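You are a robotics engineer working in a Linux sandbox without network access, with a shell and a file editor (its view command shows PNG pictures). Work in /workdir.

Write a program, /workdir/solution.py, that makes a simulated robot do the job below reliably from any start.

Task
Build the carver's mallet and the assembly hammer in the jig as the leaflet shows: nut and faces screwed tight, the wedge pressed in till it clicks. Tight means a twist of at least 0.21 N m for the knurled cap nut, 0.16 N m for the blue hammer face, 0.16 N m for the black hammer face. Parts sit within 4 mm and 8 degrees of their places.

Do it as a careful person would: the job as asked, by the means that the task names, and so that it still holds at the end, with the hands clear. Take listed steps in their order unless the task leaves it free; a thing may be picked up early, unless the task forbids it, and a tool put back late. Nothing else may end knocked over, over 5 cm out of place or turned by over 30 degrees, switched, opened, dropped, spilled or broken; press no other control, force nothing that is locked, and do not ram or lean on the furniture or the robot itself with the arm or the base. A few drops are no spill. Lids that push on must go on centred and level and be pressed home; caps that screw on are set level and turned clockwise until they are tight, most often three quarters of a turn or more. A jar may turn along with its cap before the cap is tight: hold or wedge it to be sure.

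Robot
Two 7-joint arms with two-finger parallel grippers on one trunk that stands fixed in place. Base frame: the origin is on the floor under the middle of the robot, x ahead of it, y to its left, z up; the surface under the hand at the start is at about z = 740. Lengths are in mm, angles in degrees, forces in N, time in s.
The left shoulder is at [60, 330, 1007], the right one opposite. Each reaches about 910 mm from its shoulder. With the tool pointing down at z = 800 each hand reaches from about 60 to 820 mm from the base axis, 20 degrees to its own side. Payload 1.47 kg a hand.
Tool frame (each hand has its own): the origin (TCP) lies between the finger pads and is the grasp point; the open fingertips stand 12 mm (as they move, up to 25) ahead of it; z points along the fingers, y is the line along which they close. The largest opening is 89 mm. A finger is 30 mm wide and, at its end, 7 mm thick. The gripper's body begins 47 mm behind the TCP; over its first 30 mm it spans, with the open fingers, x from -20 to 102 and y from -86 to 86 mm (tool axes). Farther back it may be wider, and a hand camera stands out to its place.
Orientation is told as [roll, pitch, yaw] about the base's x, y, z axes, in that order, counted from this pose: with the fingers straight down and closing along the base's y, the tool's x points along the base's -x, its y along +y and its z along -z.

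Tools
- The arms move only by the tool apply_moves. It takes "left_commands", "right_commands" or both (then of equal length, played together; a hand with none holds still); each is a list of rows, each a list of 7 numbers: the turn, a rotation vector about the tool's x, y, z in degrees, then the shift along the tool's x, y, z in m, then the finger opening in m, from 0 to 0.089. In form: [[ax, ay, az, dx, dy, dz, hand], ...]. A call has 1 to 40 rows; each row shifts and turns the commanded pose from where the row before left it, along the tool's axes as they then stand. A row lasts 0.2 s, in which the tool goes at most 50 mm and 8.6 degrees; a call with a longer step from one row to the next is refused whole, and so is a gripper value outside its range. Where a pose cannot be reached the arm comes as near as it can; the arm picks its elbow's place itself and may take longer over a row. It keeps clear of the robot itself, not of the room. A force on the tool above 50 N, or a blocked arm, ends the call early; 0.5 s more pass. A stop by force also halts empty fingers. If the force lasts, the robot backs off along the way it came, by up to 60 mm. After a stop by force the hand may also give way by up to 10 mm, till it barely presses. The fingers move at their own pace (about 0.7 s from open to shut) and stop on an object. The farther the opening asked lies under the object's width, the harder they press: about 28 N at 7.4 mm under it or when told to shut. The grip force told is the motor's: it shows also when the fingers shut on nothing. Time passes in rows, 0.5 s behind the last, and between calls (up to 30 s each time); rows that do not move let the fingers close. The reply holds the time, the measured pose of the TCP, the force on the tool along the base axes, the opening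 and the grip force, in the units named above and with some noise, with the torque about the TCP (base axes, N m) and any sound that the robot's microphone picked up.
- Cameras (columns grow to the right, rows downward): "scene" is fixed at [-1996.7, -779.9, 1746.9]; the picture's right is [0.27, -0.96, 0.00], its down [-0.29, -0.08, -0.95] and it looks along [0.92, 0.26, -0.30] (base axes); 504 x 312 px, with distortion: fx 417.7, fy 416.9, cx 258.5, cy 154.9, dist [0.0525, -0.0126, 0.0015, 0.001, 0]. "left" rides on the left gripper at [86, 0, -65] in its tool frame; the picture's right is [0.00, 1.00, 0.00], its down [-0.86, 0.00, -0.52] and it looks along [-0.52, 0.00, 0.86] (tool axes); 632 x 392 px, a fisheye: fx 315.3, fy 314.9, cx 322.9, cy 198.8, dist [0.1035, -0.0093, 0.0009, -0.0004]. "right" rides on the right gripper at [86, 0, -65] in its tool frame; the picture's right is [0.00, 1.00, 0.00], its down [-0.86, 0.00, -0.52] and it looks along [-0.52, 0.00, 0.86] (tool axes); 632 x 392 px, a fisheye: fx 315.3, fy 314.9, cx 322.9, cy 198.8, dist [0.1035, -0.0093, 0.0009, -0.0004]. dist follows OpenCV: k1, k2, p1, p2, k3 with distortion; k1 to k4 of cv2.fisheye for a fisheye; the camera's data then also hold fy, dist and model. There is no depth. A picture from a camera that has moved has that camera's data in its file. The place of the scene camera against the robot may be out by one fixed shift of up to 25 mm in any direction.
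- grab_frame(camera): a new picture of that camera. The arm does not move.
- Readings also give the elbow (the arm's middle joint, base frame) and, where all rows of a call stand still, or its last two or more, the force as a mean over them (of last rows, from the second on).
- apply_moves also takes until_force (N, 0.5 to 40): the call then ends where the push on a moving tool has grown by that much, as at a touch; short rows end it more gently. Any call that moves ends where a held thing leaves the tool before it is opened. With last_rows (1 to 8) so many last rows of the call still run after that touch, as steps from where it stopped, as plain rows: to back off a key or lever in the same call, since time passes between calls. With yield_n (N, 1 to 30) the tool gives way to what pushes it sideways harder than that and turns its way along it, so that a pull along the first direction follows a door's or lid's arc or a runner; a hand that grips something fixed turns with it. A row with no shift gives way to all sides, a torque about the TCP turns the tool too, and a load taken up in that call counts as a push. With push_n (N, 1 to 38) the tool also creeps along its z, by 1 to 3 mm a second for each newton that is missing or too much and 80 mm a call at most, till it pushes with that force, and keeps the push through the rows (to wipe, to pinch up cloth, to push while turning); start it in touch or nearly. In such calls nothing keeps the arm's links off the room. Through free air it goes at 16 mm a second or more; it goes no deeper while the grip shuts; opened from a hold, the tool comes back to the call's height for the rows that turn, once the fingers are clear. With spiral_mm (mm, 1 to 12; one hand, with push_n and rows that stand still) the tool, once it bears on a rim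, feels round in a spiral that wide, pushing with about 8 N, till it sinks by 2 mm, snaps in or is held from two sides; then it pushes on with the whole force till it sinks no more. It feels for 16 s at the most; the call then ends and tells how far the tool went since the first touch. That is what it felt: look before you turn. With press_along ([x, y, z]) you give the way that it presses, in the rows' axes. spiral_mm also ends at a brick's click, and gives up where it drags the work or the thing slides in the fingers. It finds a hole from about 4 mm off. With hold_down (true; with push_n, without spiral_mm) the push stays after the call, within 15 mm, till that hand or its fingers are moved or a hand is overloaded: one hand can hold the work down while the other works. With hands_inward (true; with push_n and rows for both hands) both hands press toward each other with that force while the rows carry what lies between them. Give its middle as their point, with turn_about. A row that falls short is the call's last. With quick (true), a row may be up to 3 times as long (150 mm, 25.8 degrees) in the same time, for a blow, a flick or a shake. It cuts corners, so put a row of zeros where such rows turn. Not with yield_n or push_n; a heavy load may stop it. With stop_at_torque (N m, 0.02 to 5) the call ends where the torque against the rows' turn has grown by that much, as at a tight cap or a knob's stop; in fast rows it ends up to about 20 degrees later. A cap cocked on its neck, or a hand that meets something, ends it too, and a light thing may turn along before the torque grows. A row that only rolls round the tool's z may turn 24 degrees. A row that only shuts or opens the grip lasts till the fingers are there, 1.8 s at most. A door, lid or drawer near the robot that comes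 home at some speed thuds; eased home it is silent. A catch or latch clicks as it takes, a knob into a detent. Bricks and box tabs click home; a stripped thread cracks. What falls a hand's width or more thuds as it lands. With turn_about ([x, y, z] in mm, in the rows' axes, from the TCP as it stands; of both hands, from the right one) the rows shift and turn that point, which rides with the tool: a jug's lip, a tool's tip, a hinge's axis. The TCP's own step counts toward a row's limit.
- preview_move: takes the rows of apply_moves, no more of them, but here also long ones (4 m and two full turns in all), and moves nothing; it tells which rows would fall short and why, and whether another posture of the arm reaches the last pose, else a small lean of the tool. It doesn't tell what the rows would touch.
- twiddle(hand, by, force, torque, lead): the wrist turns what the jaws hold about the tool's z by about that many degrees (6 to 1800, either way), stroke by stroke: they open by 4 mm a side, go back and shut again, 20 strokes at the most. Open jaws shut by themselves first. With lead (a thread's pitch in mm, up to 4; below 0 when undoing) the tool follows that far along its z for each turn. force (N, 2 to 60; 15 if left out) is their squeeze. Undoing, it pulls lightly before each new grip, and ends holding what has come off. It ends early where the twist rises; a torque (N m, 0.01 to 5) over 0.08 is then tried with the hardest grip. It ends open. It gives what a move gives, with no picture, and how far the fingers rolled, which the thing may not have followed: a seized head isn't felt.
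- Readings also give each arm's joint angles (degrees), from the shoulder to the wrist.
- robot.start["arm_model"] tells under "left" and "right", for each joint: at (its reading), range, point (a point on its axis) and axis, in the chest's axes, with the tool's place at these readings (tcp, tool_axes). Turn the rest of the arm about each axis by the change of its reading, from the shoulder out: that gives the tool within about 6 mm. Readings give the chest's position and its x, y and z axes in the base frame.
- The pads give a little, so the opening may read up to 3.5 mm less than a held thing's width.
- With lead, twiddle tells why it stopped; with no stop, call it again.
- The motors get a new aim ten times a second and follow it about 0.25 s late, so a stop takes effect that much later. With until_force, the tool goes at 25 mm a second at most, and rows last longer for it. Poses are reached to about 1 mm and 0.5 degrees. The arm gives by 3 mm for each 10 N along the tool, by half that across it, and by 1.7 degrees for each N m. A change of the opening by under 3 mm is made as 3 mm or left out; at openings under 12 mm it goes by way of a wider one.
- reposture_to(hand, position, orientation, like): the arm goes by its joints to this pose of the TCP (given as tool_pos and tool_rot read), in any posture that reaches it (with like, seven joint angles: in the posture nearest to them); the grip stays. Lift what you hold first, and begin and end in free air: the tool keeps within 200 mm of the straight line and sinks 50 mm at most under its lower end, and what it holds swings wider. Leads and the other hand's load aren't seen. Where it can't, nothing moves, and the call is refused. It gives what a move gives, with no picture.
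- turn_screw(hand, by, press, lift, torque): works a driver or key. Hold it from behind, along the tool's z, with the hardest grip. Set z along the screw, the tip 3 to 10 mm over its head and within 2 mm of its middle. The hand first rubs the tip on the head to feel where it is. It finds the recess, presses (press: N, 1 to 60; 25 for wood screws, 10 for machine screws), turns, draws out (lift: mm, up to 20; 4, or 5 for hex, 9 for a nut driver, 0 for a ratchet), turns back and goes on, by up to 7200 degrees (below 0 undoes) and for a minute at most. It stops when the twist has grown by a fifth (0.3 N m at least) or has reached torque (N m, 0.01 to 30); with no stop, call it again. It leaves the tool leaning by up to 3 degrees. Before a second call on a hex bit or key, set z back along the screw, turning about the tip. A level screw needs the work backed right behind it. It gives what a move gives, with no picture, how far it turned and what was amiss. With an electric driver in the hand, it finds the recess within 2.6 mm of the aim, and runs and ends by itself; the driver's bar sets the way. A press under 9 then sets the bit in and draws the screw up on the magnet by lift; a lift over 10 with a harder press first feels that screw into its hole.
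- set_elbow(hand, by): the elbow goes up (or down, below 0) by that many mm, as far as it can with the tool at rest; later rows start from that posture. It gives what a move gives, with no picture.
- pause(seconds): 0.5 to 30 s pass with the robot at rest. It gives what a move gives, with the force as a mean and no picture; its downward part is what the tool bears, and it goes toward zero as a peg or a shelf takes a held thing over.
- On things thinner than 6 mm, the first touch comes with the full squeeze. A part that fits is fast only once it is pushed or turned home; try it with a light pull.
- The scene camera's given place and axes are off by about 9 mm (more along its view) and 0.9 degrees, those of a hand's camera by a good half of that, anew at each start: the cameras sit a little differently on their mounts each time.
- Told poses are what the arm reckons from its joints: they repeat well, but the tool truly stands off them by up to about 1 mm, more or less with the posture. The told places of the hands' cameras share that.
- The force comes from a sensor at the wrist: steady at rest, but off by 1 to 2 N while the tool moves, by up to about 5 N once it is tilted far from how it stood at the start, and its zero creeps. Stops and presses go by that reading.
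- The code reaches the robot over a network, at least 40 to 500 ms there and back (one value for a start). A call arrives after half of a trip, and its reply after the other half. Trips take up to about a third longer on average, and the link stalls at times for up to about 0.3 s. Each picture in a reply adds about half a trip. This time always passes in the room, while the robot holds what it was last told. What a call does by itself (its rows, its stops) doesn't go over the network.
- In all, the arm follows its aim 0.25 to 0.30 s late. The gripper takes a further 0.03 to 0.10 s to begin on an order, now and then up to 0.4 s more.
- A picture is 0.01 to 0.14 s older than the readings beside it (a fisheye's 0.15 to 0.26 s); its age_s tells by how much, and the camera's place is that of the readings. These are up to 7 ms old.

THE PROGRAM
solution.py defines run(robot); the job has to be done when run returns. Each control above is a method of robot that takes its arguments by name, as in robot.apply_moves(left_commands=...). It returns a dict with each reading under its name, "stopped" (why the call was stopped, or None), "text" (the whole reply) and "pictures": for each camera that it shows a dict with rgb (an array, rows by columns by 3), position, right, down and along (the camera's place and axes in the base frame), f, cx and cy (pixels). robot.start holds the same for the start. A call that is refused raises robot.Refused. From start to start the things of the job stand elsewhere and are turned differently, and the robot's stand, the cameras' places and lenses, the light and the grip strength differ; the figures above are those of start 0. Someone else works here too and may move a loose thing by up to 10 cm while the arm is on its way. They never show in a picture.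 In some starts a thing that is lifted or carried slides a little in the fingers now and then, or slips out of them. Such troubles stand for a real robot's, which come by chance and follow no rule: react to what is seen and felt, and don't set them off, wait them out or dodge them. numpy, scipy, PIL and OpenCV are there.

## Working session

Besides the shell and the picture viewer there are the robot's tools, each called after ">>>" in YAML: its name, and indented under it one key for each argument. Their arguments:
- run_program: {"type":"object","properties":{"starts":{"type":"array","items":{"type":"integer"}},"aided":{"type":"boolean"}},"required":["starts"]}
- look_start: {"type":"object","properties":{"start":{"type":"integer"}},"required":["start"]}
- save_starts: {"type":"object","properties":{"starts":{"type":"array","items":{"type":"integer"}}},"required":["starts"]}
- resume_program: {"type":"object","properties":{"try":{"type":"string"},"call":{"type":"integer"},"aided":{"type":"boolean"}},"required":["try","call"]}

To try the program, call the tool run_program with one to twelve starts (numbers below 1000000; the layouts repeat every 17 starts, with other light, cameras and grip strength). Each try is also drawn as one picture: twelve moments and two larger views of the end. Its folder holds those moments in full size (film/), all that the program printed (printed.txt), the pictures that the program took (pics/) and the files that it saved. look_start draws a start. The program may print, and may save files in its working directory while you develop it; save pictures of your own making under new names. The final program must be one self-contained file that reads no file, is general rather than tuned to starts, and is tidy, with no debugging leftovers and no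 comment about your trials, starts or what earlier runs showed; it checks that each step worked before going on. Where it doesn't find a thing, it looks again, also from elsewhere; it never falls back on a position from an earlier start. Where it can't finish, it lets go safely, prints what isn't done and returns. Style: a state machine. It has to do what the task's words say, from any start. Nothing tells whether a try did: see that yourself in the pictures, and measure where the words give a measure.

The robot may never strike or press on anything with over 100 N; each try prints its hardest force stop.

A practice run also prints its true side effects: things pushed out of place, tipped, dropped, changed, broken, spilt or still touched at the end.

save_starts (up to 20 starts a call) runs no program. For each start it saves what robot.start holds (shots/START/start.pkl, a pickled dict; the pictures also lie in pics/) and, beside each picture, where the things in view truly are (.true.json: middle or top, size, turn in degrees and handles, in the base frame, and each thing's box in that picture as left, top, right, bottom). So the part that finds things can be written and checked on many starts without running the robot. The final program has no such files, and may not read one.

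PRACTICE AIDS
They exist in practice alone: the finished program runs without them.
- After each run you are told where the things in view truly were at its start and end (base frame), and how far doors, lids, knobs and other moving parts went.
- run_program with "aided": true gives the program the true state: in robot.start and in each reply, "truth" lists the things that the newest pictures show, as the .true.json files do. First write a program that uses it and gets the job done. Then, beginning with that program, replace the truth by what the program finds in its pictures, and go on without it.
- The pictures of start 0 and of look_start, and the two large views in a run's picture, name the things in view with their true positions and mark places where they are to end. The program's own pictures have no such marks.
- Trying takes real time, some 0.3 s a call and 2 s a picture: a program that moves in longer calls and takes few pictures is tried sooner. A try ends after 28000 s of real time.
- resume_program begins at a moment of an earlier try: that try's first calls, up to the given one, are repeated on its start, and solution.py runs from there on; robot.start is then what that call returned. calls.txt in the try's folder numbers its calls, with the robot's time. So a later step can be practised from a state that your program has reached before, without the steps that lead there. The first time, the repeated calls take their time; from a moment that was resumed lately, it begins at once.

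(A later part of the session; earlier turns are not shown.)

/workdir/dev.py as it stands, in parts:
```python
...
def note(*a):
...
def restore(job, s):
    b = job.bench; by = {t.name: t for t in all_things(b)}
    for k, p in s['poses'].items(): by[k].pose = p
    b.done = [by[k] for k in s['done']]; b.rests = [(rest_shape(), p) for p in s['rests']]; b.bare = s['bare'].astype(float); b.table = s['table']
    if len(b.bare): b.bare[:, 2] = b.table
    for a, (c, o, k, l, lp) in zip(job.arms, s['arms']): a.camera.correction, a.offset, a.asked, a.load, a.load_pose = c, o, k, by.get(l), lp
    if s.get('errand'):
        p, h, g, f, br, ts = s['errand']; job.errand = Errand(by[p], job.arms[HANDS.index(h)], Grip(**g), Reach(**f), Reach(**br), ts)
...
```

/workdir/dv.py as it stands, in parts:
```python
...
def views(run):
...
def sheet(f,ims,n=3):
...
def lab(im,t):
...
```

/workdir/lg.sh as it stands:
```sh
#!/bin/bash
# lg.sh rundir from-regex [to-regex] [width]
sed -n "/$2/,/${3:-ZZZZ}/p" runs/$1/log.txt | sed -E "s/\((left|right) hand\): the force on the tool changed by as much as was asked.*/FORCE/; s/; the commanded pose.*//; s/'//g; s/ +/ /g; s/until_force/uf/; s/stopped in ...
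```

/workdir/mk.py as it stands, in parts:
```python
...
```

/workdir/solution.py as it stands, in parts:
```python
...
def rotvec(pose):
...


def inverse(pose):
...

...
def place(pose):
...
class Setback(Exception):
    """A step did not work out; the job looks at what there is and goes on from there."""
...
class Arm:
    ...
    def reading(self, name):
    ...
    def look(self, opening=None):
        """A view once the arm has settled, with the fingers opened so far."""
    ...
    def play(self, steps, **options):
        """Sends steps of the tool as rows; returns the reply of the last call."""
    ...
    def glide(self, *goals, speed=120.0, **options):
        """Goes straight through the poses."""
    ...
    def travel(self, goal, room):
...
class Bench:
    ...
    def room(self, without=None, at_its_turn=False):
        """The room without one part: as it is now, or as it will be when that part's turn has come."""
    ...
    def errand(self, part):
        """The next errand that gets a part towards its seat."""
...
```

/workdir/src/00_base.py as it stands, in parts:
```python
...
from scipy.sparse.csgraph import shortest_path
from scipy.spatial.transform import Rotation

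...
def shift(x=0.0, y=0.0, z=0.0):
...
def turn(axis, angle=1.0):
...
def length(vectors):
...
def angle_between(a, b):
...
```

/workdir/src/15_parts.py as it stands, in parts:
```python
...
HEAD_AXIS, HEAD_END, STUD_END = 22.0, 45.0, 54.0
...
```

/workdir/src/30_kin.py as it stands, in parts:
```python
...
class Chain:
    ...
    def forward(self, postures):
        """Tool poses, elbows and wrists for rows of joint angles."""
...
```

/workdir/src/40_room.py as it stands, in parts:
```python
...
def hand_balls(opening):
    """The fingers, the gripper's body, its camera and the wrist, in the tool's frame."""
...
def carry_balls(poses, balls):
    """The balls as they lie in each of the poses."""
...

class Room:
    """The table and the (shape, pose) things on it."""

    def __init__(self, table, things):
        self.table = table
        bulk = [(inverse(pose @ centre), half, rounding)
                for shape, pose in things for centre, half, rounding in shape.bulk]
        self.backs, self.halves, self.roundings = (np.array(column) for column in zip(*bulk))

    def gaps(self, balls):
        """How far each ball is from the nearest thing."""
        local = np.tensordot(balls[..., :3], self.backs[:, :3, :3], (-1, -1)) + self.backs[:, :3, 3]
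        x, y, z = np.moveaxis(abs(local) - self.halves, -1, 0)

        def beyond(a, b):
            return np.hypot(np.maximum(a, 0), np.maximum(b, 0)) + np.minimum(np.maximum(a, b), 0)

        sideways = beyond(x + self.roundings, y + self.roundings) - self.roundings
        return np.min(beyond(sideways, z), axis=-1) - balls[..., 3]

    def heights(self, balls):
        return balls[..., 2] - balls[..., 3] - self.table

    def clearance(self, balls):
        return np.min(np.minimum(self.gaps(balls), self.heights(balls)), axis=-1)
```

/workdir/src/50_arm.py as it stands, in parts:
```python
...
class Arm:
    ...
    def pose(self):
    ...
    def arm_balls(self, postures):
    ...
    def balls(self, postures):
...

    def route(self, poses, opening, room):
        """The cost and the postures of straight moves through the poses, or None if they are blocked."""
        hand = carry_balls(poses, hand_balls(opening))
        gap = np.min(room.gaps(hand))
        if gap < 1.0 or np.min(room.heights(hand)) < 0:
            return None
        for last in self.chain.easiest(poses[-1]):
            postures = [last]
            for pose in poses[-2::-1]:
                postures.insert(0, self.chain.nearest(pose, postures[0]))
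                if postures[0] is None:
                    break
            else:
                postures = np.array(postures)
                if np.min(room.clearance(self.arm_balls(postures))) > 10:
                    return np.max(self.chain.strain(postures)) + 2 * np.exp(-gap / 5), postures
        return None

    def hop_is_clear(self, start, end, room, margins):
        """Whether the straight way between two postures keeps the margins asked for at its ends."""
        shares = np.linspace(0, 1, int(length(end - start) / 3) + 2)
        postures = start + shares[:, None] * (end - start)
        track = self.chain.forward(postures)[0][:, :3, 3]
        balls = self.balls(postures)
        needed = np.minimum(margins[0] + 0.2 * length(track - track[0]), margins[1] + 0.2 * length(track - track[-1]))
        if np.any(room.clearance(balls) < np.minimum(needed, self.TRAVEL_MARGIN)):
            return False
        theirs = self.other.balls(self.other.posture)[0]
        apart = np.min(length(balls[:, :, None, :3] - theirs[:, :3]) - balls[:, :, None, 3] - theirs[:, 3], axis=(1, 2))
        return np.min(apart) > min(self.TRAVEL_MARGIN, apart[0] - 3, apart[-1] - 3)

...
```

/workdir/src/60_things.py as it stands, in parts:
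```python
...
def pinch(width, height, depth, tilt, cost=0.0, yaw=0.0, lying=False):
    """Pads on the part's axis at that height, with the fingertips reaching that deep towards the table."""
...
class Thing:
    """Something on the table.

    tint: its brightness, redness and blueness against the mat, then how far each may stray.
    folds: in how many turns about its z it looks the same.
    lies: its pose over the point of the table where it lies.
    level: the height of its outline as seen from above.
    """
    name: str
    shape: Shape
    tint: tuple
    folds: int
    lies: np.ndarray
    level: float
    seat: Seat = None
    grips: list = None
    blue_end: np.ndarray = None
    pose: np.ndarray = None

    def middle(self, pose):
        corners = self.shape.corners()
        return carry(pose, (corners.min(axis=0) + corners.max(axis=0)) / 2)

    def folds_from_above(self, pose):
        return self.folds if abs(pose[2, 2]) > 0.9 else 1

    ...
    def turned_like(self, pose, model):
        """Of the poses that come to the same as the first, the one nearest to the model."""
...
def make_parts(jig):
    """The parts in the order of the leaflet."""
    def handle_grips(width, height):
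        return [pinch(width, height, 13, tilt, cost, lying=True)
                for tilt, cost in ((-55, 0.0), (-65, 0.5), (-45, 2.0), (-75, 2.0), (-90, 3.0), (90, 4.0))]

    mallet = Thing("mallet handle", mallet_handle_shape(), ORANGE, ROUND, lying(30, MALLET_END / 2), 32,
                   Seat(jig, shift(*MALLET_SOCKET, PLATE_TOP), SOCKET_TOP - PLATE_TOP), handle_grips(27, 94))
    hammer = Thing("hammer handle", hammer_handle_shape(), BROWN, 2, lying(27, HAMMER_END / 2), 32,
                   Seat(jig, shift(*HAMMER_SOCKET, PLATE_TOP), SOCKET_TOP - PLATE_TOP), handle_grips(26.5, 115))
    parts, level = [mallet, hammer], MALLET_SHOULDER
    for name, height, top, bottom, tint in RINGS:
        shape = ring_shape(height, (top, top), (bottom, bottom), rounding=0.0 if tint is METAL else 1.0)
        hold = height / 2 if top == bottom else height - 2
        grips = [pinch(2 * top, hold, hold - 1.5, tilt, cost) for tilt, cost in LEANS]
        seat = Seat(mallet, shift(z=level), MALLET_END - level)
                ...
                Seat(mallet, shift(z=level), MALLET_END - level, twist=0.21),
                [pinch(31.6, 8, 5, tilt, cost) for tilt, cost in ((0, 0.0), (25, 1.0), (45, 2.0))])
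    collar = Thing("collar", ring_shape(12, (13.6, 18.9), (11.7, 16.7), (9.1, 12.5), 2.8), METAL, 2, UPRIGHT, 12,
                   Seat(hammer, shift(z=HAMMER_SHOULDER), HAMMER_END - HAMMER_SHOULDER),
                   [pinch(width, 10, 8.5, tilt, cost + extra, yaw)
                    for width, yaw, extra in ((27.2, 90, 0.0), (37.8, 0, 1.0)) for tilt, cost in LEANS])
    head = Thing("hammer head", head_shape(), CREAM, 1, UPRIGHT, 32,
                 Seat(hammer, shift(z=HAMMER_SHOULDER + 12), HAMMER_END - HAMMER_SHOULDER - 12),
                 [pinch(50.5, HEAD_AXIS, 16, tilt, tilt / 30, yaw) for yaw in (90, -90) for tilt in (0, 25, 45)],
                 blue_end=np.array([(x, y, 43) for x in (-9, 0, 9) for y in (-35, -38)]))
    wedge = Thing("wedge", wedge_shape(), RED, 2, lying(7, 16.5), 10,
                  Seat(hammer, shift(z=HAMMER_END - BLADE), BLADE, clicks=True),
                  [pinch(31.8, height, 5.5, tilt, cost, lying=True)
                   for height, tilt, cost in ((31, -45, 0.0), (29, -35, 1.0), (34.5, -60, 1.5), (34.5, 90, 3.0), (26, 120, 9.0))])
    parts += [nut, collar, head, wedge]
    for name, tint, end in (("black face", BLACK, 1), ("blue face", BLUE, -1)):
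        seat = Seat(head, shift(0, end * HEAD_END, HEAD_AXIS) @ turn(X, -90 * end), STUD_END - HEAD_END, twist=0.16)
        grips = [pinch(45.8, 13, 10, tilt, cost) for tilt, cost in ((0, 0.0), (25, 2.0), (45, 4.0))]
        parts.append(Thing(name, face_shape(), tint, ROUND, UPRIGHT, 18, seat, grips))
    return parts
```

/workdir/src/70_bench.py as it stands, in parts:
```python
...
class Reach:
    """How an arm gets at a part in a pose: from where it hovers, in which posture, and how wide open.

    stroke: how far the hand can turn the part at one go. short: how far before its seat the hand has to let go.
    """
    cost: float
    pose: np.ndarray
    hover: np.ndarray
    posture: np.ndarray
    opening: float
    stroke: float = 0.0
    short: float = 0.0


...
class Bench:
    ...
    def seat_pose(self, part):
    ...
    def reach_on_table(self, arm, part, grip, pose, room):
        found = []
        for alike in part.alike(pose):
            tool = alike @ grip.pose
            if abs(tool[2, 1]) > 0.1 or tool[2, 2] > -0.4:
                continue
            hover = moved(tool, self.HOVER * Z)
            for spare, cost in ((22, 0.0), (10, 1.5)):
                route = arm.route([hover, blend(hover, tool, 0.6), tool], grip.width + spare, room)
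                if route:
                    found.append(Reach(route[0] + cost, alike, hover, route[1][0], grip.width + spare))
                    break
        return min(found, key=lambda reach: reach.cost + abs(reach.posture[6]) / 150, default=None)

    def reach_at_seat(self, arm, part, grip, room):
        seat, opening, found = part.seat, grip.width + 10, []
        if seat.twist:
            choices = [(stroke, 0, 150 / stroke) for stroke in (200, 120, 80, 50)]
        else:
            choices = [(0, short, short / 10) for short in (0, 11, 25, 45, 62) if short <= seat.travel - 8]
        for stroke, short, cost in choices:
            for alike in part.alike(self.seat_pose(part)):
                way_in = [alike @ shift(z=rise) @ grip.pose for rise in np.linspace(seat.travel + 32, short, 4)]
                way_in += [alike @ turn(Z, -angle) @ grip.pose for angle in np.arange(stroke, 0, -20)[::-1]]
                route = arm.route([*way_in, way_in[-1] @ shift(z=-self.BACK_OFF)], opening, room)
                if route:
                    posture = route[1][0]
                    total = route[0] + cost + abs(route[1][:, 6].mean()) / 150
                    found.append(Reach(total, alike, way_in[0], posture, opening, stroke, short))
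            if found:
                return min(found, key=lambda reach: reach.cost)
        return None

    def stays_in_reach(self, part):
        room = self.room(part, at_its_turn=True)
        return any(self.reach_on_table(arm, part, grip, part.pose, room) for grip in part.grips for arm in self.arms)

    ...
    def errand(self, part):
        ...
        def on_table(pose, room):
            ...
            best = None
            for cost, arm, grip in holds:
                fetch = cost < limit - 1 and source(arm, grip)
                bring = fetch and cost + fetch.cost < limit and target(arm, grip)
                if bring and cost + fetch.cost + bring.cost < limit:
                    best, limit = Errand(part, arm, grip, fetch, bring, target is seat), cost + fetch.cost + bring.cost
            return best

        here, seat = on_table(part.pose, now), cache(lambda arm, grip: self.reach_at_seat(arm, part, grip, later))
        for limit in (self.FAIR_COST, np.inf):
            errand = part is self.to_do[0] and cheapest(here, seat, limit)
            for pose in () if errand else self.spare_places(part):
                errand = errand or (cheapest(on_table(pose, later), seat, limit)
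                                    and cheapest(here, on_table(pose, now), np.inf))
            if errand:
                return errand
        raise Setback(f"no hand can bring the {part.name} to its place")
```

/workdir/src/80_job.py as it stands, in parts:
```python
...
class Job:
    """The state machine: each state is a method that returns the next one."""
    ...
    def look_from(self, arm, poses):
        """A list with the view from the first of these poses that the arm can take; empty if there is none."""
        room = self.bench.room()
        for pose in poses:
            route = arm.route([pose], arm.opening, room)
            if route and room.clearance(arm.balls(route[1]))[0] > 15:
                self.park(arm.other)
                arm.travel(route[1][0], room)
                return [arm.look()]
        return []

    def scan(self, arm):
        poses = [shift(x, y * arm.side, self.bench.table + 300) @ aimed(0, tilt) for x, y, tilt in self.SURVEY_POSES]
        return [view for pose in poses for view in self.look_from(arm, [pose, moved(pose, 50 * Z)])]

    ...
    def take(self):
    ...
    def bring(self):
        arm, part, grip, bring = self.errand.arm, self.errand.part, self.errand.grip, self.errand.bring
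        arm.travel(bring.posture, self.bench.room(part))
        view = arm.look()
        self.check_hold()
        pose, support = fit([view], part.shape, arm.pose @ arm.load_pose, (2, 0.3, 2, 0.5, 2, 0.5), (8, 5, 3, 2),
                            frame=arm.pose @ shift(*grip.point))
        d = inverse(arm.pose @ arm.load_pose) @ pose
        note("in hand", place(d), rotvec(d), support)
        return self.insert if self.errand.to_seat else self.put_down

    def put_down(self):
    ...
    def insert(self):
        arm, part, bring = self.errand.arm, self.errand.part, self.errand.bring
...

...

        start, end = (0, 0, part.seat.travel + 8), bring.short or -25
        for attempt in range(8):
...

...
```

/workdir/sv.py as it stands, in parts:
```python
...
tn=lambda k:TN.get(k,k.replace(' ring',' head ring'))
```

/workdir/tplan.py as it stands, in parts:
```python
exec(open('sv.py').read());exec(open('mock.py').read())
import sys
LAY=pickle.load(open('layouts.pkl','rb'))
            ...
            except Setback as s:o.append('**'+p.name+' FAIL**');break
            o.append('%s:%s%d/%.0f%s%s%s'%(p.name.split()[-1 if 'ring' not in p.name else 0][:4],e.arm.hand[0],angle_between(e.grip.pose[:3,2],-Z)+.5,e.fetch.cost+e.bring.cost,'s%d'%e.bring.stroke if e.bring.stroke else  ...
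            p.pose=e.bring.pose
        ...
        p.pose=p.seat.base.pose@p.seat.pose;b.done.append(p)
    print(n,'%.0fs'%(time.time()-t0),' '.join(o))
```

View /workdir/v/a.png

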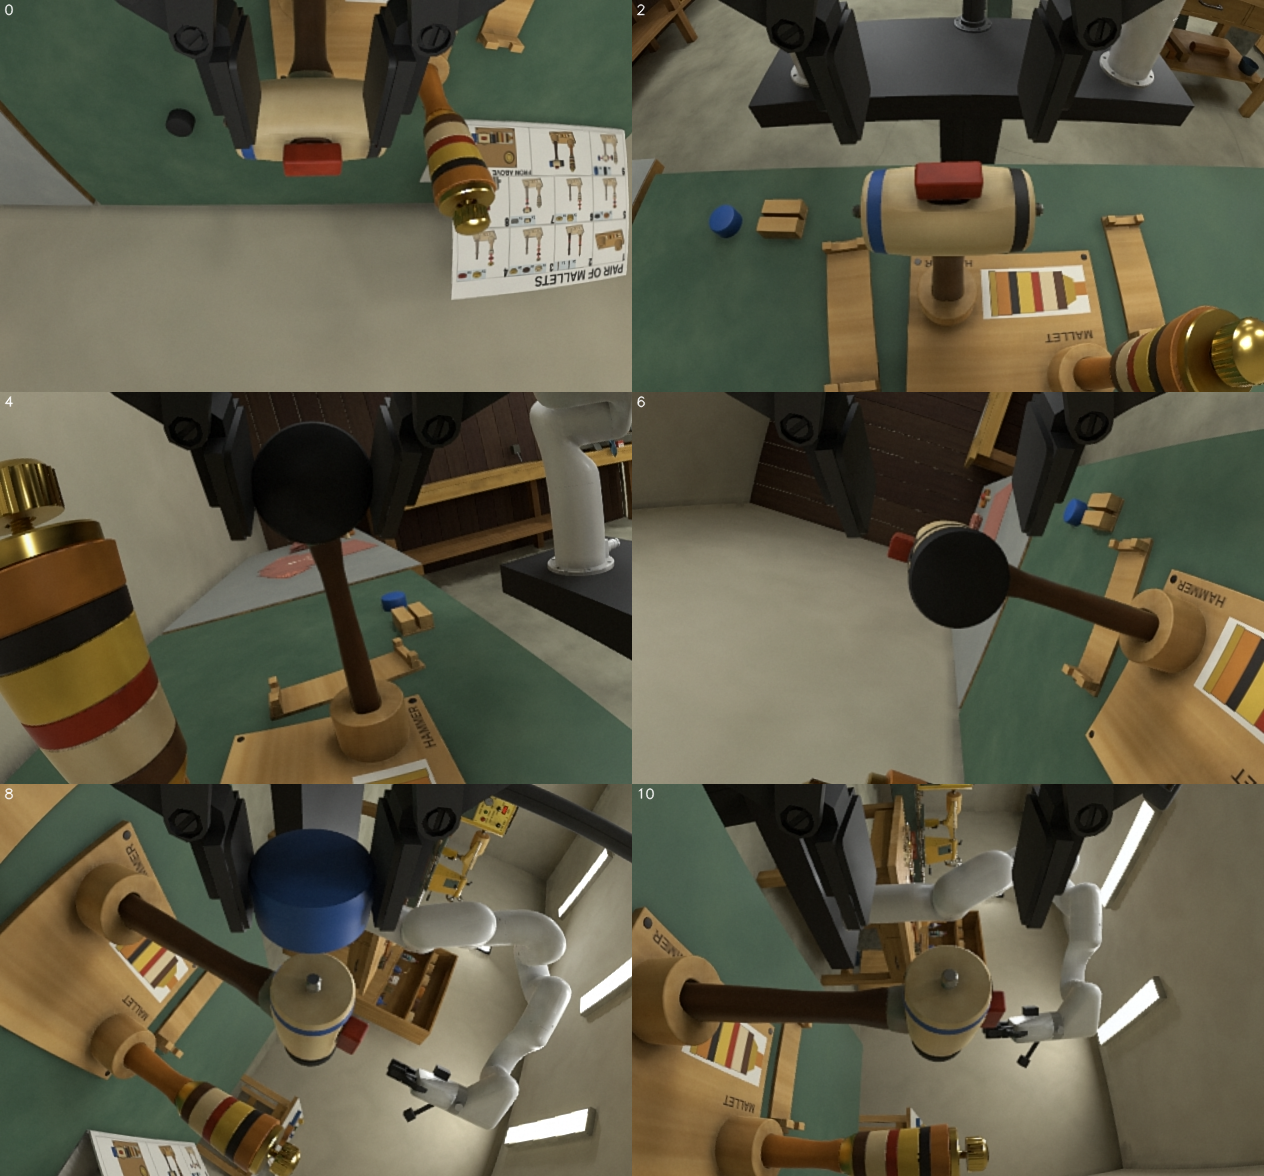

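```bash
cd /workdir
python3 - <<'E'
s=open('src/70_bench.py').read()
s=s.replace('''    """How an arm gets at a part in a pose: from where it hovers, in which posture, and how wide open.

    stroke: how far the hand can turn the part at one go. short: how far before its seat the hand has to let go.
    """
    cost: float
    pose: np.ndarray
    hover: np.ndarray
    posture: np.ndarray
    opening: float
    stroke: float = 0.0
    short: float = 0.0
''','''    """How an arm gets at a part in a pose: with which grip, from which posture, and how wide open.

    stroke: how far the hand can turn the part at one go. short: how far before its seat the hand has to let go.
    helper: how the other arm holds the thing that the part screws onto.
    """
    cost: float
    pose: np.ndarray
    grip: Grip
    posture: np.ndarray
    opening: float
    stroke: float = 0.0
    short: float = 0.0
    helper: "Reach" = None
''')
s=s.replace("Reach(route[0] + cost, alike, hover, route[1][0], grip.width + spare)","Reach(route[0] + cost, alike, grip, route[1][0], grip.width + spare)")
a=s.index("    def reach_at_seat(");b=s.index("    def stays_in_reach")
s=s[:a]+'''    def helpers(self, arm, thing, room):
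        """The ways in which an arm can hold a seated thing still, the easiest first, with the room they take."""
        found = []
        for grip in thing.holds:
            for alike in thing.alike(self.seat_pose(thing)):
                way_in = [alike @ grip.pose @ shift(z=-back) for back in np.linspace(self.BACK_OFF, 0, 3)]
                route = arm.route(way_in, grip.width + 24, room)
                if route:
                    reach = Reach(route[0] + grip.cost, alike, grip, route[1][0], grip.width + 24)
                    found.append((reach, arm.sweep(route[1], reach.opening)))
        return sorted(found, key=lambda helper: helper[0].cost)

    def reach_at_seat(self, arm, part, grip, room, helpers):
        seat, opening, found = part.seat, grip.width + 10, []
        if seat.twist:
            choices = [(stroke, 0, 150 / stroke) for stroke in (200, 120, 80, 50)]
        else:
            choices = [(0, short, short / 10) for short in (0, 11, 25, 45, 62) if short <= seat.travel - 8]
        for stroke, short, cost in choices:
            for alike in part.alike(self.seat_pose(part)):
                way_in = [alike @ shift(z=rise) @ grip.pose for rise in np.linspace(seat.travel + 32, short, 4)]
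                way_in += [alike @ turn(Z, -angle) @ grip.pose for angle in np.arange(stroke, 0, -20)[::-1]]
                route = arm.route([*way_in, way_in[-1] @ shift(z=-self.BACK_OFF)], opening, room)
                if not route:
                    continue
                total, postures, helper = route[0] + cost + abs(route[1][:, 6].mean()) / 150, route[1], None
                if seat.twist:
                    sweep = arm.sweep(postures, opening)
                    helper = next((reach for reach, balls in helpers(arm.other) if apart(sweep, balls) > 10), None)
                    if not helper:
                        continue
                    total += helper.cost / 2
                found.append(Reach(total, alike, grip, postures[0], opening, stroke, short, helper))
            if found:
                return min(found, key=lambda reach: reach.cost)
        return None

'''+s[b:]
s=s.replace('''        here, seat = on_table(part.pose, now), cache(lambda arm, grip: self.reach_at_seat(arm, part, grip, later))
''','''        helpers = cache(lambda arm: self.helpers(arm, part.seat.base, later))
        seat = cache(lambda arm, grip: self.reach_at_seat(arm, part, grip, later, helpers))
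        here = on_table(part.pose, now)
''')
open('src/70_bench.py','w').write(s)

s=open('src/40_room.py').read()
s=s.replace('''class Room:''','''def apart(balls, others):
    """The gap between two clouds of balls."""
    return np.min(cdist(balls[:, :3], others[:, :3]) - balls[:, 3:] - others[:, 3])


class Room:''')
open('src/40_room.py','w').write(s)
s=open('src/00_base.py').read()
s=s.replace("from scipy.spatial.transform","from scipy.spatial.distance import cdist\nfrom scipy.spatial.transform")
open('src/00_base.py','w').write(s)

s=open('src/50_arm.py').read()
s=s.replace('''    def route(self, poses''','''    def sweep(self, postures, opening):
        """One cloud of balls for the empty hand and its arm in all these postures."""
        hand = carry_balls(self.chain.forward(postures)[0], hand_balls(opening))
        return np.hstack([hand, self.arm_balls(postures)]).reshape(-1, 4)

    def route(self, poses''')
s=s.replace('''        apart = np.min(length(balls[:, :, None, :3] - theirs[:, :3]) - balls[:, :, None, 3] - theirs[:, 3], axis=(1, 2))
        return np.min(apart) > min(self.TRAVEL_MARGIN, apart[0] - 3, apart[-1] - 3)''','''        gaps = [apart(mine, theirs) for mine in balls]
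        return min(gaps) > min(self.TRAVEL_MARGIN, gaps[0] - 3, gaps[-1] - 3)''')
open('src/50_arm.py','w').write(s)

s=open('src/60_things.py').read()
s=s.replace('''    level: the height of its outline as seen from above.
''','''    level: the height of its outline as seen from above.
    grips, holds: the ways to carry it, and to keep it still in its seat.
''').replace('''    grips: list = None
''','''    grips: list = None
    holds: list = None
''')
s=s.replace("handle_grips(27, 94))","handle_grips(27, 94),\n                   [pinch(28, 78, 13, -tilt, (90 - tilt) / 30, lying=True) for tilt in (90, 75, 60)])")
s=s.replace('''for yaw in (90, -90) for tilt in (0, 25, 45)],
''','''for yaw in (90, -90) for tilt in (0, 25, 45)],
                 [pinch(50.5, HEAD_AXIS, 16, tilt, tilt / 15, yaw)
                  for yaw in (90, -90) for tilt in (0, -25, -45, 25, 45)],
''').replace("tilt / 15, yaw)","abs(tilt) / 15, yaw)")
open('src/60_things.py','w').write(s)
s=open('tplan.py').read()
s=s.replace("'s%d'%e.bring.stroke if","'s%d h%d/%.0f'%(e.bring.stroke,angle_between(e.bring.helper.grip.pose[:3,2],-Z)+.5,e.bring.helper.cost) if")
s=s.replace("    print(n,'%.0fs'%(time.time()-t0),' '.join(o))","    print(n,'%.0fs'%(time.time()-t0),' '.join(x for x in o if re.search(os.environ.get('F','.'),x)))").replace("import sys","import sys,os")
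open('tplan.py','w').write(s)
E
(F=' h|FAIL|RELAY' python3 tplan.py 0 1 2 3 4 5 6 7 8 > o0 2>&1 &  F=' h|FAIL|RELAY' python3 tplan.py 9 10 11 12 13 14 15 16 > o1 2>&1; wait); cat o0 o1
cat > t.py <<'E'
exec(open('dv.py').read())
for r in ('012_start3','012_start4','012_start12'):
    V=views(r);print([(v.tag[0][:3],v.tag[1][-4:],v.truth.get('banded hammer head',{}).get('yaw'),v.truth.get('oval hammer handle',{}).get('yaw'),v.truth.get('oval steel collar',{}).get('yaw')) for v in V if v.tag[1] in('hammer head','wedge')])
E
python3 t.py
```

```text
0 10s nut:l25/3s120 h60/2 face:r0/0 RELAY face:l0/5s120 h0/0 face:r25/5s200 h25/2
1 9s nut:r0/3s200 h60/2 face:r25/7s50 h25/2 face:r0/3s200 h25/2
2 7s nut:r45/6s120 h60/2 face:r0/0 RELAY face:l0/4s120 h0/0 face:r45/7s120 h25/2
3 7s nut:l25/3s120 h60/2 face:r25/1 RELAY face:l0/5s120 h0/0 face:r25/3s200 h0/0
4 6s nut:l0/3s200 h60/2 face:r45/5s50 h0/0 face:r0/3s200 h0/0
5 8s nut:l25/4s120 h60/2 face:l45/8s120 h0/0 face:r0/2s200 h0/0
6 6s nut:l0/3s200 h60/2 face:r45/5s50 h0/0 face:r0/2s200 h0/0
7 8s nut:l0/3s200 h60/1 face:r45/5s50 h0/0 face:r0/2s200 h0/0
8 8s nut:l25/4s120 h60/2 face:r0/0 RELAY face:l0/4s120 h0/0 face:r0/3s200 h25/2
9 7s nut:l0/3s200 h60/2 face:r25/5s50 h0/0 face:r0/2s200 h0/0
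10 6s nut:l0/3s200 h60/2 face:r45/5s50 h0/0 face:r0/2s200 h0/0
11 6s nut:l0/3s200 h60/2 face:r25/5s50 h0/0 face:r0/2s200 h0/0
12 8s nut:l25/5s120 h60/2 wedg:r120/1 RELAY face:r0/0 RELAY face:l0/4s120 h0/0 face:r0/3s200 h25/2
13 6s nut:l0/3s200 h60/2 face:r45/5s50 h0/0 face:r0/2s200 h0/0
14 7s nut:l0/3s200 h60/2 face:r45/5s50 h0/0 face:r0/2s200 h0/0
15 6s nut:l0/3s200 h60/2 face:r45/5s50 h0/0 face:r0/2s200 h0/0
16 7s nut:l0/3s200 h60/2 face:r25/5s50 h0/0 face:r0/2s200 h0/0
[('app', 'head', 21.0, -89.0, -90.0), ('bri', 'head', 45.0, -89.0, -90.0), ('let', 'head', 46.0, -88.0, -90.0), ('app', 'edge', 46.0, -88.0, -90.0), ('bri', 'edge', 46.0, -88.0, -90.0), ('let', 'edge', 147.0, -88.0, -90.0)]
[('app', 'head', 12.0, -89.0, 90.0), ('bri', 'head', -30.0, -89.0, 90.0), ('let', 'head', 179.0, -89.0, 90.0), ('app', 'edge', 179.0, -89.0, 90.0), ('bri', 'edge', 179.0, -89.0, 90.0), ('let', 'edge', 178.0, -89.0, 90.0)]
[('app', 'head', 38.0, -88.0, 90.0), ('bri', 'head', 149.0, -88.0, 90.0), ('let', 'head', 170.0, -88.0, 90.0), ('app', 'edge', 170.0, -88.0, 90.0)]
```

```bash
cd /workdir
python3 - <<'E'
s=open('src/60_things.py').read()
s=s.replace("((0, 0.0), (25, 2.0), (45, 4.0))]\n        parts.append(Thing(name, face","((0, 0.0), (25, 8.0), (45, 12.0))]\n        parts.append(Thing(name, face")
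open('src/60_things.py','w').write(s)
s=open('src/80_job.py').read()
s=s.replace('''        return self.insert if self.errand.to_seat else self.put_down
''','''        return self.put_down if not self.errand.to_seat else self.steady if bring.helper else self.insert

    def steady(self):
        arm, base, hold = self.errand.arm.other, self.errand.part.seat.base, self.errand.bring.helper
        arm.travel(hold.posture, self.bench.room(self.errand.part))
        arm.look(hold.opening)
        if arm.glide(hold.pose @ hold.grip.pose, speed=25, until_force=6)["stopped"]:
            raise Setback(f"the fingers met something on the way to the {base.name}")
        arm.grip(hold.grip.width - 10)
        self.errand.arm.look()
        return self.insert
''')
s=s.replace('''        arm.look()
        return self.press if''','''        arm.look()
        if self.errand.bring.helper:
            arm.other.grip(self.errand.bring.helper.opening)
            arm.other.glide(arm.other.pose @ shift(z=-self.bench.BACK_OFF))
            arm.other.look()
        return self.press if''')
s=s.replace("bring.short or -25","bring.short or -8")
open('src/80_job.py','w').write(s)
E
cat > x3.py <<'E'
def screw(self):
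    arm, part, bring, grip = self.errand.arm, self.errand.part, self.errand.bring, self.errand.grip
    seat = part.turned_like(self.bench.seat_pose(part), arm.pose @ arm.load_pose)
    axis = arm.load_pose[:3, 2]; about = place(arm.load_pose).tolist()
    def wrench():
        p = arm.pose @ arm.load_pose; f = arm.reading('contact_force')
        return np.r_[f, (arm.reading('moment') + np.cross(place(arm.pose) - place(p), f) / 1000) @ p[:3, 2]]
    def left(t):
        d = arm.pose @ arm.load_pose; note(t, place(d) - place(seat), round(rotvec(inverse(seat) @ d)[2]), wrench(), arm.other.reading('moment'))
    def spin(angle, step=8, pre=[], **k):
        n = int(np.ceil(abs(angle) / step)); return arm.play(pre + [turn(axis, -angle / n)] * n, turn_about=about, **k)
    left('start'); note(bring.stroke)
    p = arm.pose @ arm.load_pose; p = p @ shift(z=2 - place(inverse(seat) @ p)[2])
    for k in range(20):
        r = spin(bring.stroke, pre=[shift(*-1.5 * axis)], stop_at_torque=0.15); left('turned')
        if r['stopped']: break
        arm.grip(bring.opening)
        if k == 0: left('open')
        arm.look()
        arm.glide(*[p @ turn(Z, -a) @ inverse(arm.load_pose) for a in np.linspace(bring.stroke, 0, int(bring.stroke / 6.5) + 2)[1:]]); arm.grip(grip.width - 10)
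        if k < 2: left('shut')
    for k in range(12):
        spin(3); left('more')
    arm.grip(bring.opening); left('open'); arm.look()
    return self.let_go
Job.screw = screw
E
python3 mk.py --resume 012_start4 232 --with x3.py; python3 - <<'E'
s=open('/workdir/solution.py').read().replace("if s.get('errand'):","if s.get('errand') and s.get('state') != 'choose':");open('/workdir/solution.py','w').write(s)
s=open('/workdir/dev.py').read().replace("if s.get('errand'):","if s.get('errand') and s.get('state') != 'choose':");open('/workdir/dev.py','w').write(s)
E
```

```text
(no output)
```

>>> resume_program:
  try: "012_start4"
  call: 232
  aided: true

```text
start 4: the program crashed; ended at 857 s after 349 calls; force stops 0; side effects: hammer black is still touched; picture: runs/015_start4/film.png
truly, at the start (base frame, mm): round mallet handle middle [522.0, 180.0, 770.0], turned -91.0 degrees; brass cone middle [463.0, 363.0, 747.0], turned -113.0 degrees; brown head ring middle [362.0, 159.0, 746.0], turned 15.0 degrees; cream head ring middle [559.0, 506.0, 749.0], turned -112.0 degrees; red head ring middle [688.0, 197.0, 745.0], turned 68.0 degrees; yellow head ring middle [574.0, 289.0, 749.0], turned 59.0 degrees; black head ring middle [736.0, -8.0, 745.0], turned -11.0 degrees; orange head ring middle [347.0, 281.0, 748.0], turned -4.0 degrees; brass disc middle [372.0, 11.0, 744.0], turned -16.0 degrees; oval hammer handle middle [552.0, -185.0, 767.0], turned -81.0 degrees; oval steel collar middle [388.0, -87.0, 746.0], turned -135.0 degrees; banded hammer head middle [521.0, -367.0, 762.0], turned 12.0 degrees; knurled cap nut middle [421.0, 75.0, 750.0], turned 94.0 degrees; red wedge middle [717.0, -116.0, 747.0], turned 115.0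 degrees; blue hammer face middle [425.0, -398.0, 752.0], turned -132.0 degrees; black hammer face middle [743.0, -281.0, 752.0], turned -128.0 degrees
truly, at the end (base frame, mm): round mallet handle middle [620.0, 71.0, 869.0], turned 153.0 degrees; brass cone middle [620.0, 71.0, 877.0], turned 94.0 degrees; brown head ring middle [620.0, 71.0, 890.0], turned -46.0 degrees; cream head ring middle [620.0, 70.0, 905.0], turned -145.0 degrees; red head ring middle [620.0, 70.0, 919.0], turned 51.0 degrees; yellow head ring middle [620.0, 70.0, 933.0], turned 57.0 degrees; black head ring middle [620.0, 71.0, 947.0], turned 46.0 degrees; orange head ring middle [620.0, 70.0, 960.0], turned 53.0 degrees; brass disc middle [620.0, 71.0, 972.0], turned 57.0 degrees; oval hammer handle middle [524.0, -69.0, 870.0], turned -87.0 degrees; oval steel collar middle [523.0, -69.0, 938.0], turned 94.0 degrees; banded hammer head middle [523.0, -68.0, 966.0], turned -29.0 degrees; knurled cap nut middle [620.0, 71.0, 986.0], turned 166.0 degrees; red wedge middle [522.0, -68.0, 987.0], turned 91.0 degrees; blue hammer face middle [425.0, -398.0, 752.0], turned -132.0 degrees; black hammer face middle [516.0, -7.0, 966.0], turned 5.0 degrees
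EXC                      ~~~~~~~~~~~^^^^^^^^^^^^
  File "solution.py", line 877, in way_to
    raise Setback(f"the {self.hand} arm finds no clear way")
<run_path>.Setback: the left arm finds no clear way

Traceback (most recent call last):
  File "solution.py", line 1658, in run
    finally: LOGF.flush(); pickle.dump((first, STATES, VIEWS), open('dump.pkl', 'wb'))
                           ~~~~~~~~~~~^^^^^^^^^^^^^^^^^^^^^^^^^^^^^^^^^^^^^^^^^^^^^^^^
_pickle.PicklingError: Can't pickle <class '<run_path>.Grip'>: import of module '<run_path>' failed
```

```bash
cd /workdir;  ./lg.sh 015_start4 "== steady" ZZZ 330 | grep -E "#|STOP|heard|== scr|Error" | sed -E 's/^[0-9]+ [0-9.]+ apply.*(STOP|heard)/\1/' | cut -c1-160 | head -120; cat > t.py <<'E'
exec(open('dv.py').read())
V=views('015_start4')
for n in ('cap nut','black face','blue face'):print(n,[(v.tag[0][:3],v.truth.get(tn(n),{}).get('centre'),v.truth.get('banded hammer head',{}).get('centre',[0,0])[1]) for v in V if v.tag[1]==n and v.tag[0] in('screw','let_go')])
E
python3 t.py
```

```text
STOP 5 FORCE
 # left to go [ 0.11 -0.79 8.51] [-0.4 -0.16 0. ]
== screw cap nut left tilt 0 after call 252 cpu 2
 # start [ 0.75 -0.29 8.51] 0 [-0.4 0.6 0.5 0.01] [-0.01 0.05 -0.04]
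 # 200
 # turned [0.28 0.01 7.6 ] 160 [-1.9 -0.6 0.4 0.03] [ 0.06 0.09 -0.12]
 # open [ 1.08 -0.69 7. ] 160 [-0.5 0. 0.2 0.03] [ 0.11 -0.05 -0.1 ]
 # shut [ 0.06 -0.19 2.01] 0 [-0.5 0. 0.2 0.03] [ 0.06 -0.06 -0.1 ]
 # turned [-0.25 -0.45 1.1 ] 160 [-0.9 -0.2 2.5 0.04] [ 0.09 0.01 -0.11]
 # shut [ 0.6 -0.41 1.61] 0 [-0.9 0.3 0.4 0.01] [ 0.06 -0.03 -0.08]
 # turned [ 0.62 -0.33 0.9 ] 160 [-1.8 -0.5 1. 0.02] [ 0.02 0.09 -0.12]
 # turned [ 0.65 -0.61 0.7 ] 160 [-2. -0.1 3.5 0.05] [ 0.02 0.07 -0.14]
 # turned [ 0.55 -0.19 1.7 ] 160 [-1.4 0.1 2.6 0.04] [ 0.05 0.06 -0.12]
 # turned [ 0.39 -0.72 1.3 ] 160 [-1.2 0.2 2.7 0.05] [ 0.03 -0.01 -0.14]
 # turned [ 0.65 -0.09 1.1 ] 160 [-1.7 0.2 2.4 0. ] [ 0.06 0.02 -0.12]
 # turned [ 0.39 -0.89 1.1 ] 160 [-1. 0.9 0.7 0.02] [ 0.1 -0.05 -0.1 ]
 # turned [ 0.68 -0.45 0.5 ] 160 [-2.5 0.2 0.2 0.04] [ 0.02 0.15 -0.15]
 # turned [ 0.34 -0.54 1.21] 160 [-0.7 0.2 2.9 0.04] [-0.01 -0.09 -0.1 ]
STOP 21 (left hand): the torque grew by the amount asked
 # turned [ 0.44 -0.27 2.01] -156 [-1. 0.1 1.3 -0.1] [ 0.03 -0.06 0.03]
 # more [ 0.5 -0.11 2.01] -158 [-0.2 0.1 0.2 0.16] [ 0.03 -0.04 -0.23]
 # more [ 0.46 -0.11 2.01] -161 [-0.5 0. 0. 0.17] [ 0.04 -0.04 -0.24]
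 # more [ 0.41 -0.1 2.01] -164 [-0.5 0.2 0.2 0.22] [ 0.03 0. -0.25]
 # more [ 0.37 -0.09 2.01] -167 [-0.5 0.2 0.2 0.17] [ 0.04 0.01 -0.25]
 # more [ 0.26 -0.19 2.01] -170 [-0.6 -0.1 0.1 0.22] [ 0.03 0.02 -0.27]
 # more [-0.03 -0.26 1.91] -173 [-0.4 0.3 -0.2 0.18] [ 0.01 0.02 -0.25]
 # more [0.39 0.08 1.91] -177 [-1.4 0.3 0. 0.2] [ 0.04 0.07 -0.29]
 # more [0.12 0.52 1.71] -179 [-1.4 0.4 0. 0.23] [ 0.03 0.05 -0.27]
 # more [ 0.45 -0.04 1.91] 178 [-1. 0.3 0.1 0.22] [ 0.03 0.05 -0.29]
 # more [0.14 0.04 1.91] 175 [-0.6 0.7 0.1 0.23] [ 0.03 0.02 -0.29]
 # more [-0.13 -0.11 1.91] 172 [-0.9 0.6 0.1 0.24] [ 0.02 0.06 -0.29]
 # more [-0.2 -0.02 1.91] 169 [-0.7 0.4 0. 0.26] [ 0.01 0.05 -0.31]
 # open [ 0.13 -0.08 2.01] 168 [-0.5 0.3 -0.1 0.02] [-0.02 0.01 -0.08]
 # seen [ 0.51 -0.55 0. ] 0.749
 # load [ 0.21 0.29 -0.35] [ 0.17 -0.2 0.03]
 # in hand [-0.06 0.08 -0.5 ] [ 0.03 -0.1 0.04] 0.799
STOP 15 FORCE
 # left to go [1.68 0.91 0.79] [-0.07 -0.82 -0.23]
 # seen [0.02 0.56 0. ] 0.776
 # load [ 0.25 -0.03 -0.28] [-0.1 -0.2 0.02]
 # in hand [ 0.07 -0.62 0.06] [-0.68 0.05 -0.02] 0.715
STOP 13 FORCE
 # left to go [0.93 1.11 0.91] [ 0. -0.22 -0.36]
 # seen [0.7 0.83 0. ] 0.845
 # load [ 0.64 0.52 -0.62] [-0.3 0.1 0.02]
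 # in hand [ 1.19 -0.09 -1.68] [0.06 0.86 0.09] 0.859
 # left to go [-0.52 -0.22 11.45] [-0.02 -0.02 -0.26]
STOP 12 FORCE
 # touch [-0.34 0.96 1.47]
heard: snap
 # pressed [ 2.16 1.66 -0.03] {}
 # seen [ 1.07 -0.19 0. ] 0.888
 # load [-0.07 -0.56 -0.15] [-0.1 0.1 -0.1]
 # in hand [-0.6 -0.08 -0.51] [-0.03 -0.64 0. ] 0.847
STOP 13 FORCE
 # seen [-0.26 -1.07 0. ] 0.929
 # load [-0.07 -0.25 0.14] [-0.3 -0.2 -0.1]
 # in hand [-0.24 -0.29 -0.05] [-0.21 -0.53 0. ] 0.873
STOP 5 FORCE
 # left to go [0.74 1.66 3.54] [ 0.16 -0.14 -0.2 ]
== screw black face left tilt 0 after call 436 cpu 5
 # start [1.4 3.54 1.15] 0 [-0.5 0.5 0.8 0.06] [ 0.01 0.01 -0.01]
 # 120
 # turned [0.97 0.65 1.76] -103 [-1.7 -0.5 -0.8 0.1] [ 0.21 -0.02 0.12]
 # open [0.91 1.05 2.56] -103 [-0.7 0.2 0.8 0.07] [-0.02 0.02 -0.02]
 # shut [0.86 1.55 1.98] -104 [1. 1.5 1.1 0.09] [ 0.13 -0.01 0.05]
 # turned [1.37 0.06 2.88] -105 [1.2 3.7 0.9 0.09] [0.18 0.03 0.13]
 # shut [ 1.19 -0.33 2.74] -106 [1.4 1.8 0.8 0.09] [0.14 0.02 0.07]
 # turned [ 1.24 -1.83 3.44] -107 [1.4 3.6 1. 0.08] [0.17 0.04 0.18]
 # turned [ 1.53 -2.81 3.67] -109 [1.9 3.4 0.9 0.09] [0.18 0.02 0.21]
 # turned [ 1.39 -4.5 4.4 ] -110 [2.5 3.4 1. 0.1] [0.17 0.02 0.23]
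 # turned [ 0.8 -5.57 5.04] -112 [3.4 5.2 0.2 0.09] [0.12 0.1 0.27]
 # turned [ 0.97 -6.96 5.45] -113 [ 4.5 4.9 -0.9 0.09] [0.14 0.09 0.26]
 # turned [ 0.98 -7.95 5.85] -114 [ 4.5 5.4 -0.9 0.09] [0.11 0.11 0.3 ]
 # turned [ 0.76 -8.73 6.12] -115 [ 5.7 5.5 -1.5 0.08] [0.1 0.08 0.44]
 # turned [ 0.84 -9.42 6.53] -117 [ 6. 6.5 -1.6 0.09] [0.07 0.13 0.39]
 # turned [ 1.13 -10.99 6.73] -117 [ 6.4 6.6 -3. 0.08] [0.08 0.13 0.44]
 # turned [ 0.76 -12.08 6.65] -118 [ 7.7 6.9 -2.9 0.08] [0.03 0.12 0.47]
 # turned [ 0.83 -13.18 7.05] -119 [ 7.4 8.3 -3.5 0.07] [0.05 0.18 0.53]
 # turned [ 0.67 -13.87 7.7 ] -120 [ 7.8 8.3 -3.7 0.14] [0.03 0.16 0.56]
 # turned [ 0.43 -14.66 7.55] -120 [ 9. 7.9 -4. 0.14] [0.02 0.07 0.6 ]
 # turned [ 0.29 -15.15 8.25] -121 [ 9.7 8.2 -4.2 0.13] [0. 0.05 0.66]
 # turned [ 0.52 -15.65 8.51] -120 [ 9.5 8.6 -3.3 0.13] [-0.01 0.06 0.72]
 # turned [ -0.07 -15.35 8.92] -121 [11. 8. -3. 0.17] [-0.07 0.01 0.76]
 # turned [ 0.35 -15.74 8.85] -121 [10.9 8.3 -8.9 0.1] [-0.04 0.01 0.66]
 # turned [ 0.17 -16.23 9.17] -122 [11.5 9. -9.1 0.1] [-0.05 0.02 0.72]
 # more [ -0.33 -15.84 8.95] -122 [ 12.1 7.1 -10.1 0.13] [-0.06 0.01 0.74]
 # more [ -0.71 -16.32 9.28] -123 [ 12.8 7.7 -10.3 0.12] [-0.06 0.01 0.91]
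heard: pop
 # more [ -1.17 -16.79 10.49] -124 [ 13. 8.3 -10. 0.12] [-0.03 0.05 1.01]
 # more [ -1.43 -17.07 10.93] -125 [13.5 8.9 -9.6 0.1] [-0.04 0.06 1.08]
 # more [ -1.2 -17.24 11.32] -127 [ 13.8 9.7 -11.2 0.04] [0.02 0.08 1.13]
 # more [ -1.15 -17.32 12.16] -128 [ 14.3 10.1 -11.2 0.05] [-0.01 0.1 1.15]
 # more [ -1.56 -17.68 12.38] -130 [ 15.6 10. -11.4 0.01] [-0.03 0.09 1.23]
 # more [ -1.32 -18.15 12.78] -131 [ 15.3 11.4 -11.4 -0.03] [0.02 0.1 1.24]
 # more [ -1.5 -18.21 13.44] -132 [ 16.1 11.9 -11.3 -0.06] [0. 0.09 1.29]
 # more [ -1.66 -18.87 13.94] -133 [ 16.1 11.7 -11.4 -0.08] [0. 0.13 1.32]
 # more [ -1.89 -18.91 14.48] -135 [ 16.8 12.3 -11.4 -0.12] [0.01 0.14 1.35]
 # more [ -2.24 -18.76 15.21] -136 [ 18.3 12.7 -11.5 -0.21] [0.03 0.16 1.41]
heard: snap
 # open [ 1.61 -16.57 12.58] -134 [ 2.6 -0.9 -2.4 0.03] [-0.01 0.04 0.24]
 # SETBACK the left arm finds no clear wayTraceback (most recent call last):
  File "/workdir/t.py", line 2, in <module>
    V=views('015_start4')
  File "<string>", line 4, in views
EOFError: Ran out of input
```

```bash
cd /workdir && ./lg.sh 015_start4 "== bring black face left" ZZZ 520 | head -36
```

```text
== bring black face left tilt 0 after call 422 cpu 4
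423 699.4 repos l [329.8, 520.3, 1100.2] F [-0.3, 0.1, -0.1] M [-0.03, -0.05, 0.0] o 45.6 26.4 q [-34 -28 -1 122 0 87 0]
424 703.1 repos l [524.3, 102.0, 1091.4] F [-0.9, 0.0, 0.3] M [0.07, 0.05, 0.02] o 45.6 26.6 q [ -73 80 99 128 12 34 -103]
425 704.2 repos l [524.0, 41.7, 965.6] F [-0.9, 0.4, 0.5] M [0.11, 0.06, 0.04] o 45.6 26.7 q [ -63 90 85 129 7 24 -115]
426 705.2 pause l [524.0, 42.1, 966.0] F [-0.8, 0.0, 0.3] M [0.08, 0.06, 0.0] o 45.6 26.4 
427 pic left view 31
 # in hand [-0.24 -0.29 -0.05] [-0.21 -0.53 0. ] 0.873
== steady black face left tilt 0 after call 427 cpu 5
428 708.5 repos r [524.9, -69.7, 1027.6] F [0.1, 0.1, 0.3] M [-0.01, 0.01, -0.02] o 67.6 0.1 q [ 22 11 8 94 -2 75 120]
429 709.5 apply r 1 [524.8, -69.8, 1027.6] F [0.0, 0.0, 0.1] M [0.0, 0.01, -0.02] o 74.8 0.1 
430 pic right view 32
431 712.6 apply r 12 {uf: 6} [525.0, -70.0, 972.2] F [0.1, -0.1, 0.2] M [0.01, 0.02, -0.01] o 74.8 0.0 
432 713.8 apply r 1 [525.0, -69.9, 972.2] F [0.3, 0.2, 0.4] M [0.02, 0.01, -0.01] o 50.4 23.0 
433 714.9 pause r [525.0, -69.9, 972.2] F [0.2, 0.2, 0.5] M [0.02, 0.01, -0.01] o 50.4 23.4 
434 pic left view 33
== insert black face left tilt 0 after call 434 cpu 5
435 715.8 apply l 1 [524.5, 18.0, 966.5] F [-0.9, -0.2, 0.4] M [0.09, 0.05, 0.04] o 45.6 26.5 
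436 717.3 apply l 5 {uf: 8, yield_n: 2} [525.6, 4.6, 967.1] F [-0.5, 0.5, 0.8] M [0.03, 0.06, 0.03] o 45.6 26.2 STOP 5 FORCE
 # left to go [0.74 1.66 3.54] [ 0.16 -0.14 -0.2 ]
== screw black face left tilt 0 after call 436 cpu 5
 # start [1.4 3.54 1.15] 0 [-0.5 0.5 0.8 0.06] [ 0.01 0.01 -0.01]
 # 120
437 720.9 apply l 16 {stop_at_torque: 0.15} [525.0, 1.7, 967.9] F [-1.7, -0.5, -0.8] M [-0.04, 0.1, -0.14] o 45.6 26.2 left hand out of reach, approached as far as the arm can: row 15 (row 15: joint 2, 7 at its end (1 is at the shoulder); short by 1.0 mm and 7.0 degrees)
 # turned [0.97 0.65 1.76] -103 [-1.7 -0.5 -0.8 0.1] [ 0.21 -0.02 0.12]
438 721.9 apply l 1 [524.9, 2.1, 968.7] F [-0.7, 0.2, 0.8] M [0.08, 0.07, 0.01] o 55.6 0.0 
 # open [0.91 1.05 2.56] -103 [-0.7 0.2 0.8 0.07] [-0.02 0.02 -0.02]
439 723.0 pause l [524.8, 2.0, 968.7] F [-0.7, -0.1, 0.7] M [0.06, 0.07, -0.01] o 55.6 0.1 
440 pic left view 34
441 723.9 apply l 20 [523.7, 2.0, 969.4] F [-0.6, 0.3, 0.8] M [0.06, 0.07, -0.02] o 55.6 0.1 left hand out of reach, approached as far as the arm can: row 1 (row 1: joint 2, 7 at its end (1 is at the shoulder); short by 2.0 mm and 4.0 degrees)
442 725.3 apply l 1 [524.6, 2.6, 968.4] F [1.0, 1.5, 1.1] M [0.25, 0.09, 0.11] o 45.6 24.7 
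 # shut [0.86 1.55 1.98] -104 [1. 1.5 1.1 0.09] [ 0.13 -0.01 0.05]
443 726.3 apply l 16 {stop_at_torque: 0.15} [525.0, 1.1, 969.6] F [1.2, 3.7, 0.9] M [0.19, 0.09, 0.02] o 45.6 25.5 left hand out of reach, approached as far as the arm can: row 2 (row 2: joint 2, 7 at its end (1 is at the shoulder); short by 1.0 mm and 7.0 degrees)
 # turned [1.37 0.06 2.88] -105 [1.2 3.7 0.9 0.09] [0.18 0.03 0.13]
444 727.3 apply l 1 [523.2, -0.2, 970.5] F [-1.0, 0.1, 0.9] M [0.1, 0.06, 0.05] o 55.6 0.0 
445 728.4 pause l [523.4, -0.1, 970.4] F [-1.1, 0.1, 0.8] M [0.09, 0.07, 0.04] o 55.6 0.2 
446 pic left view 35
```

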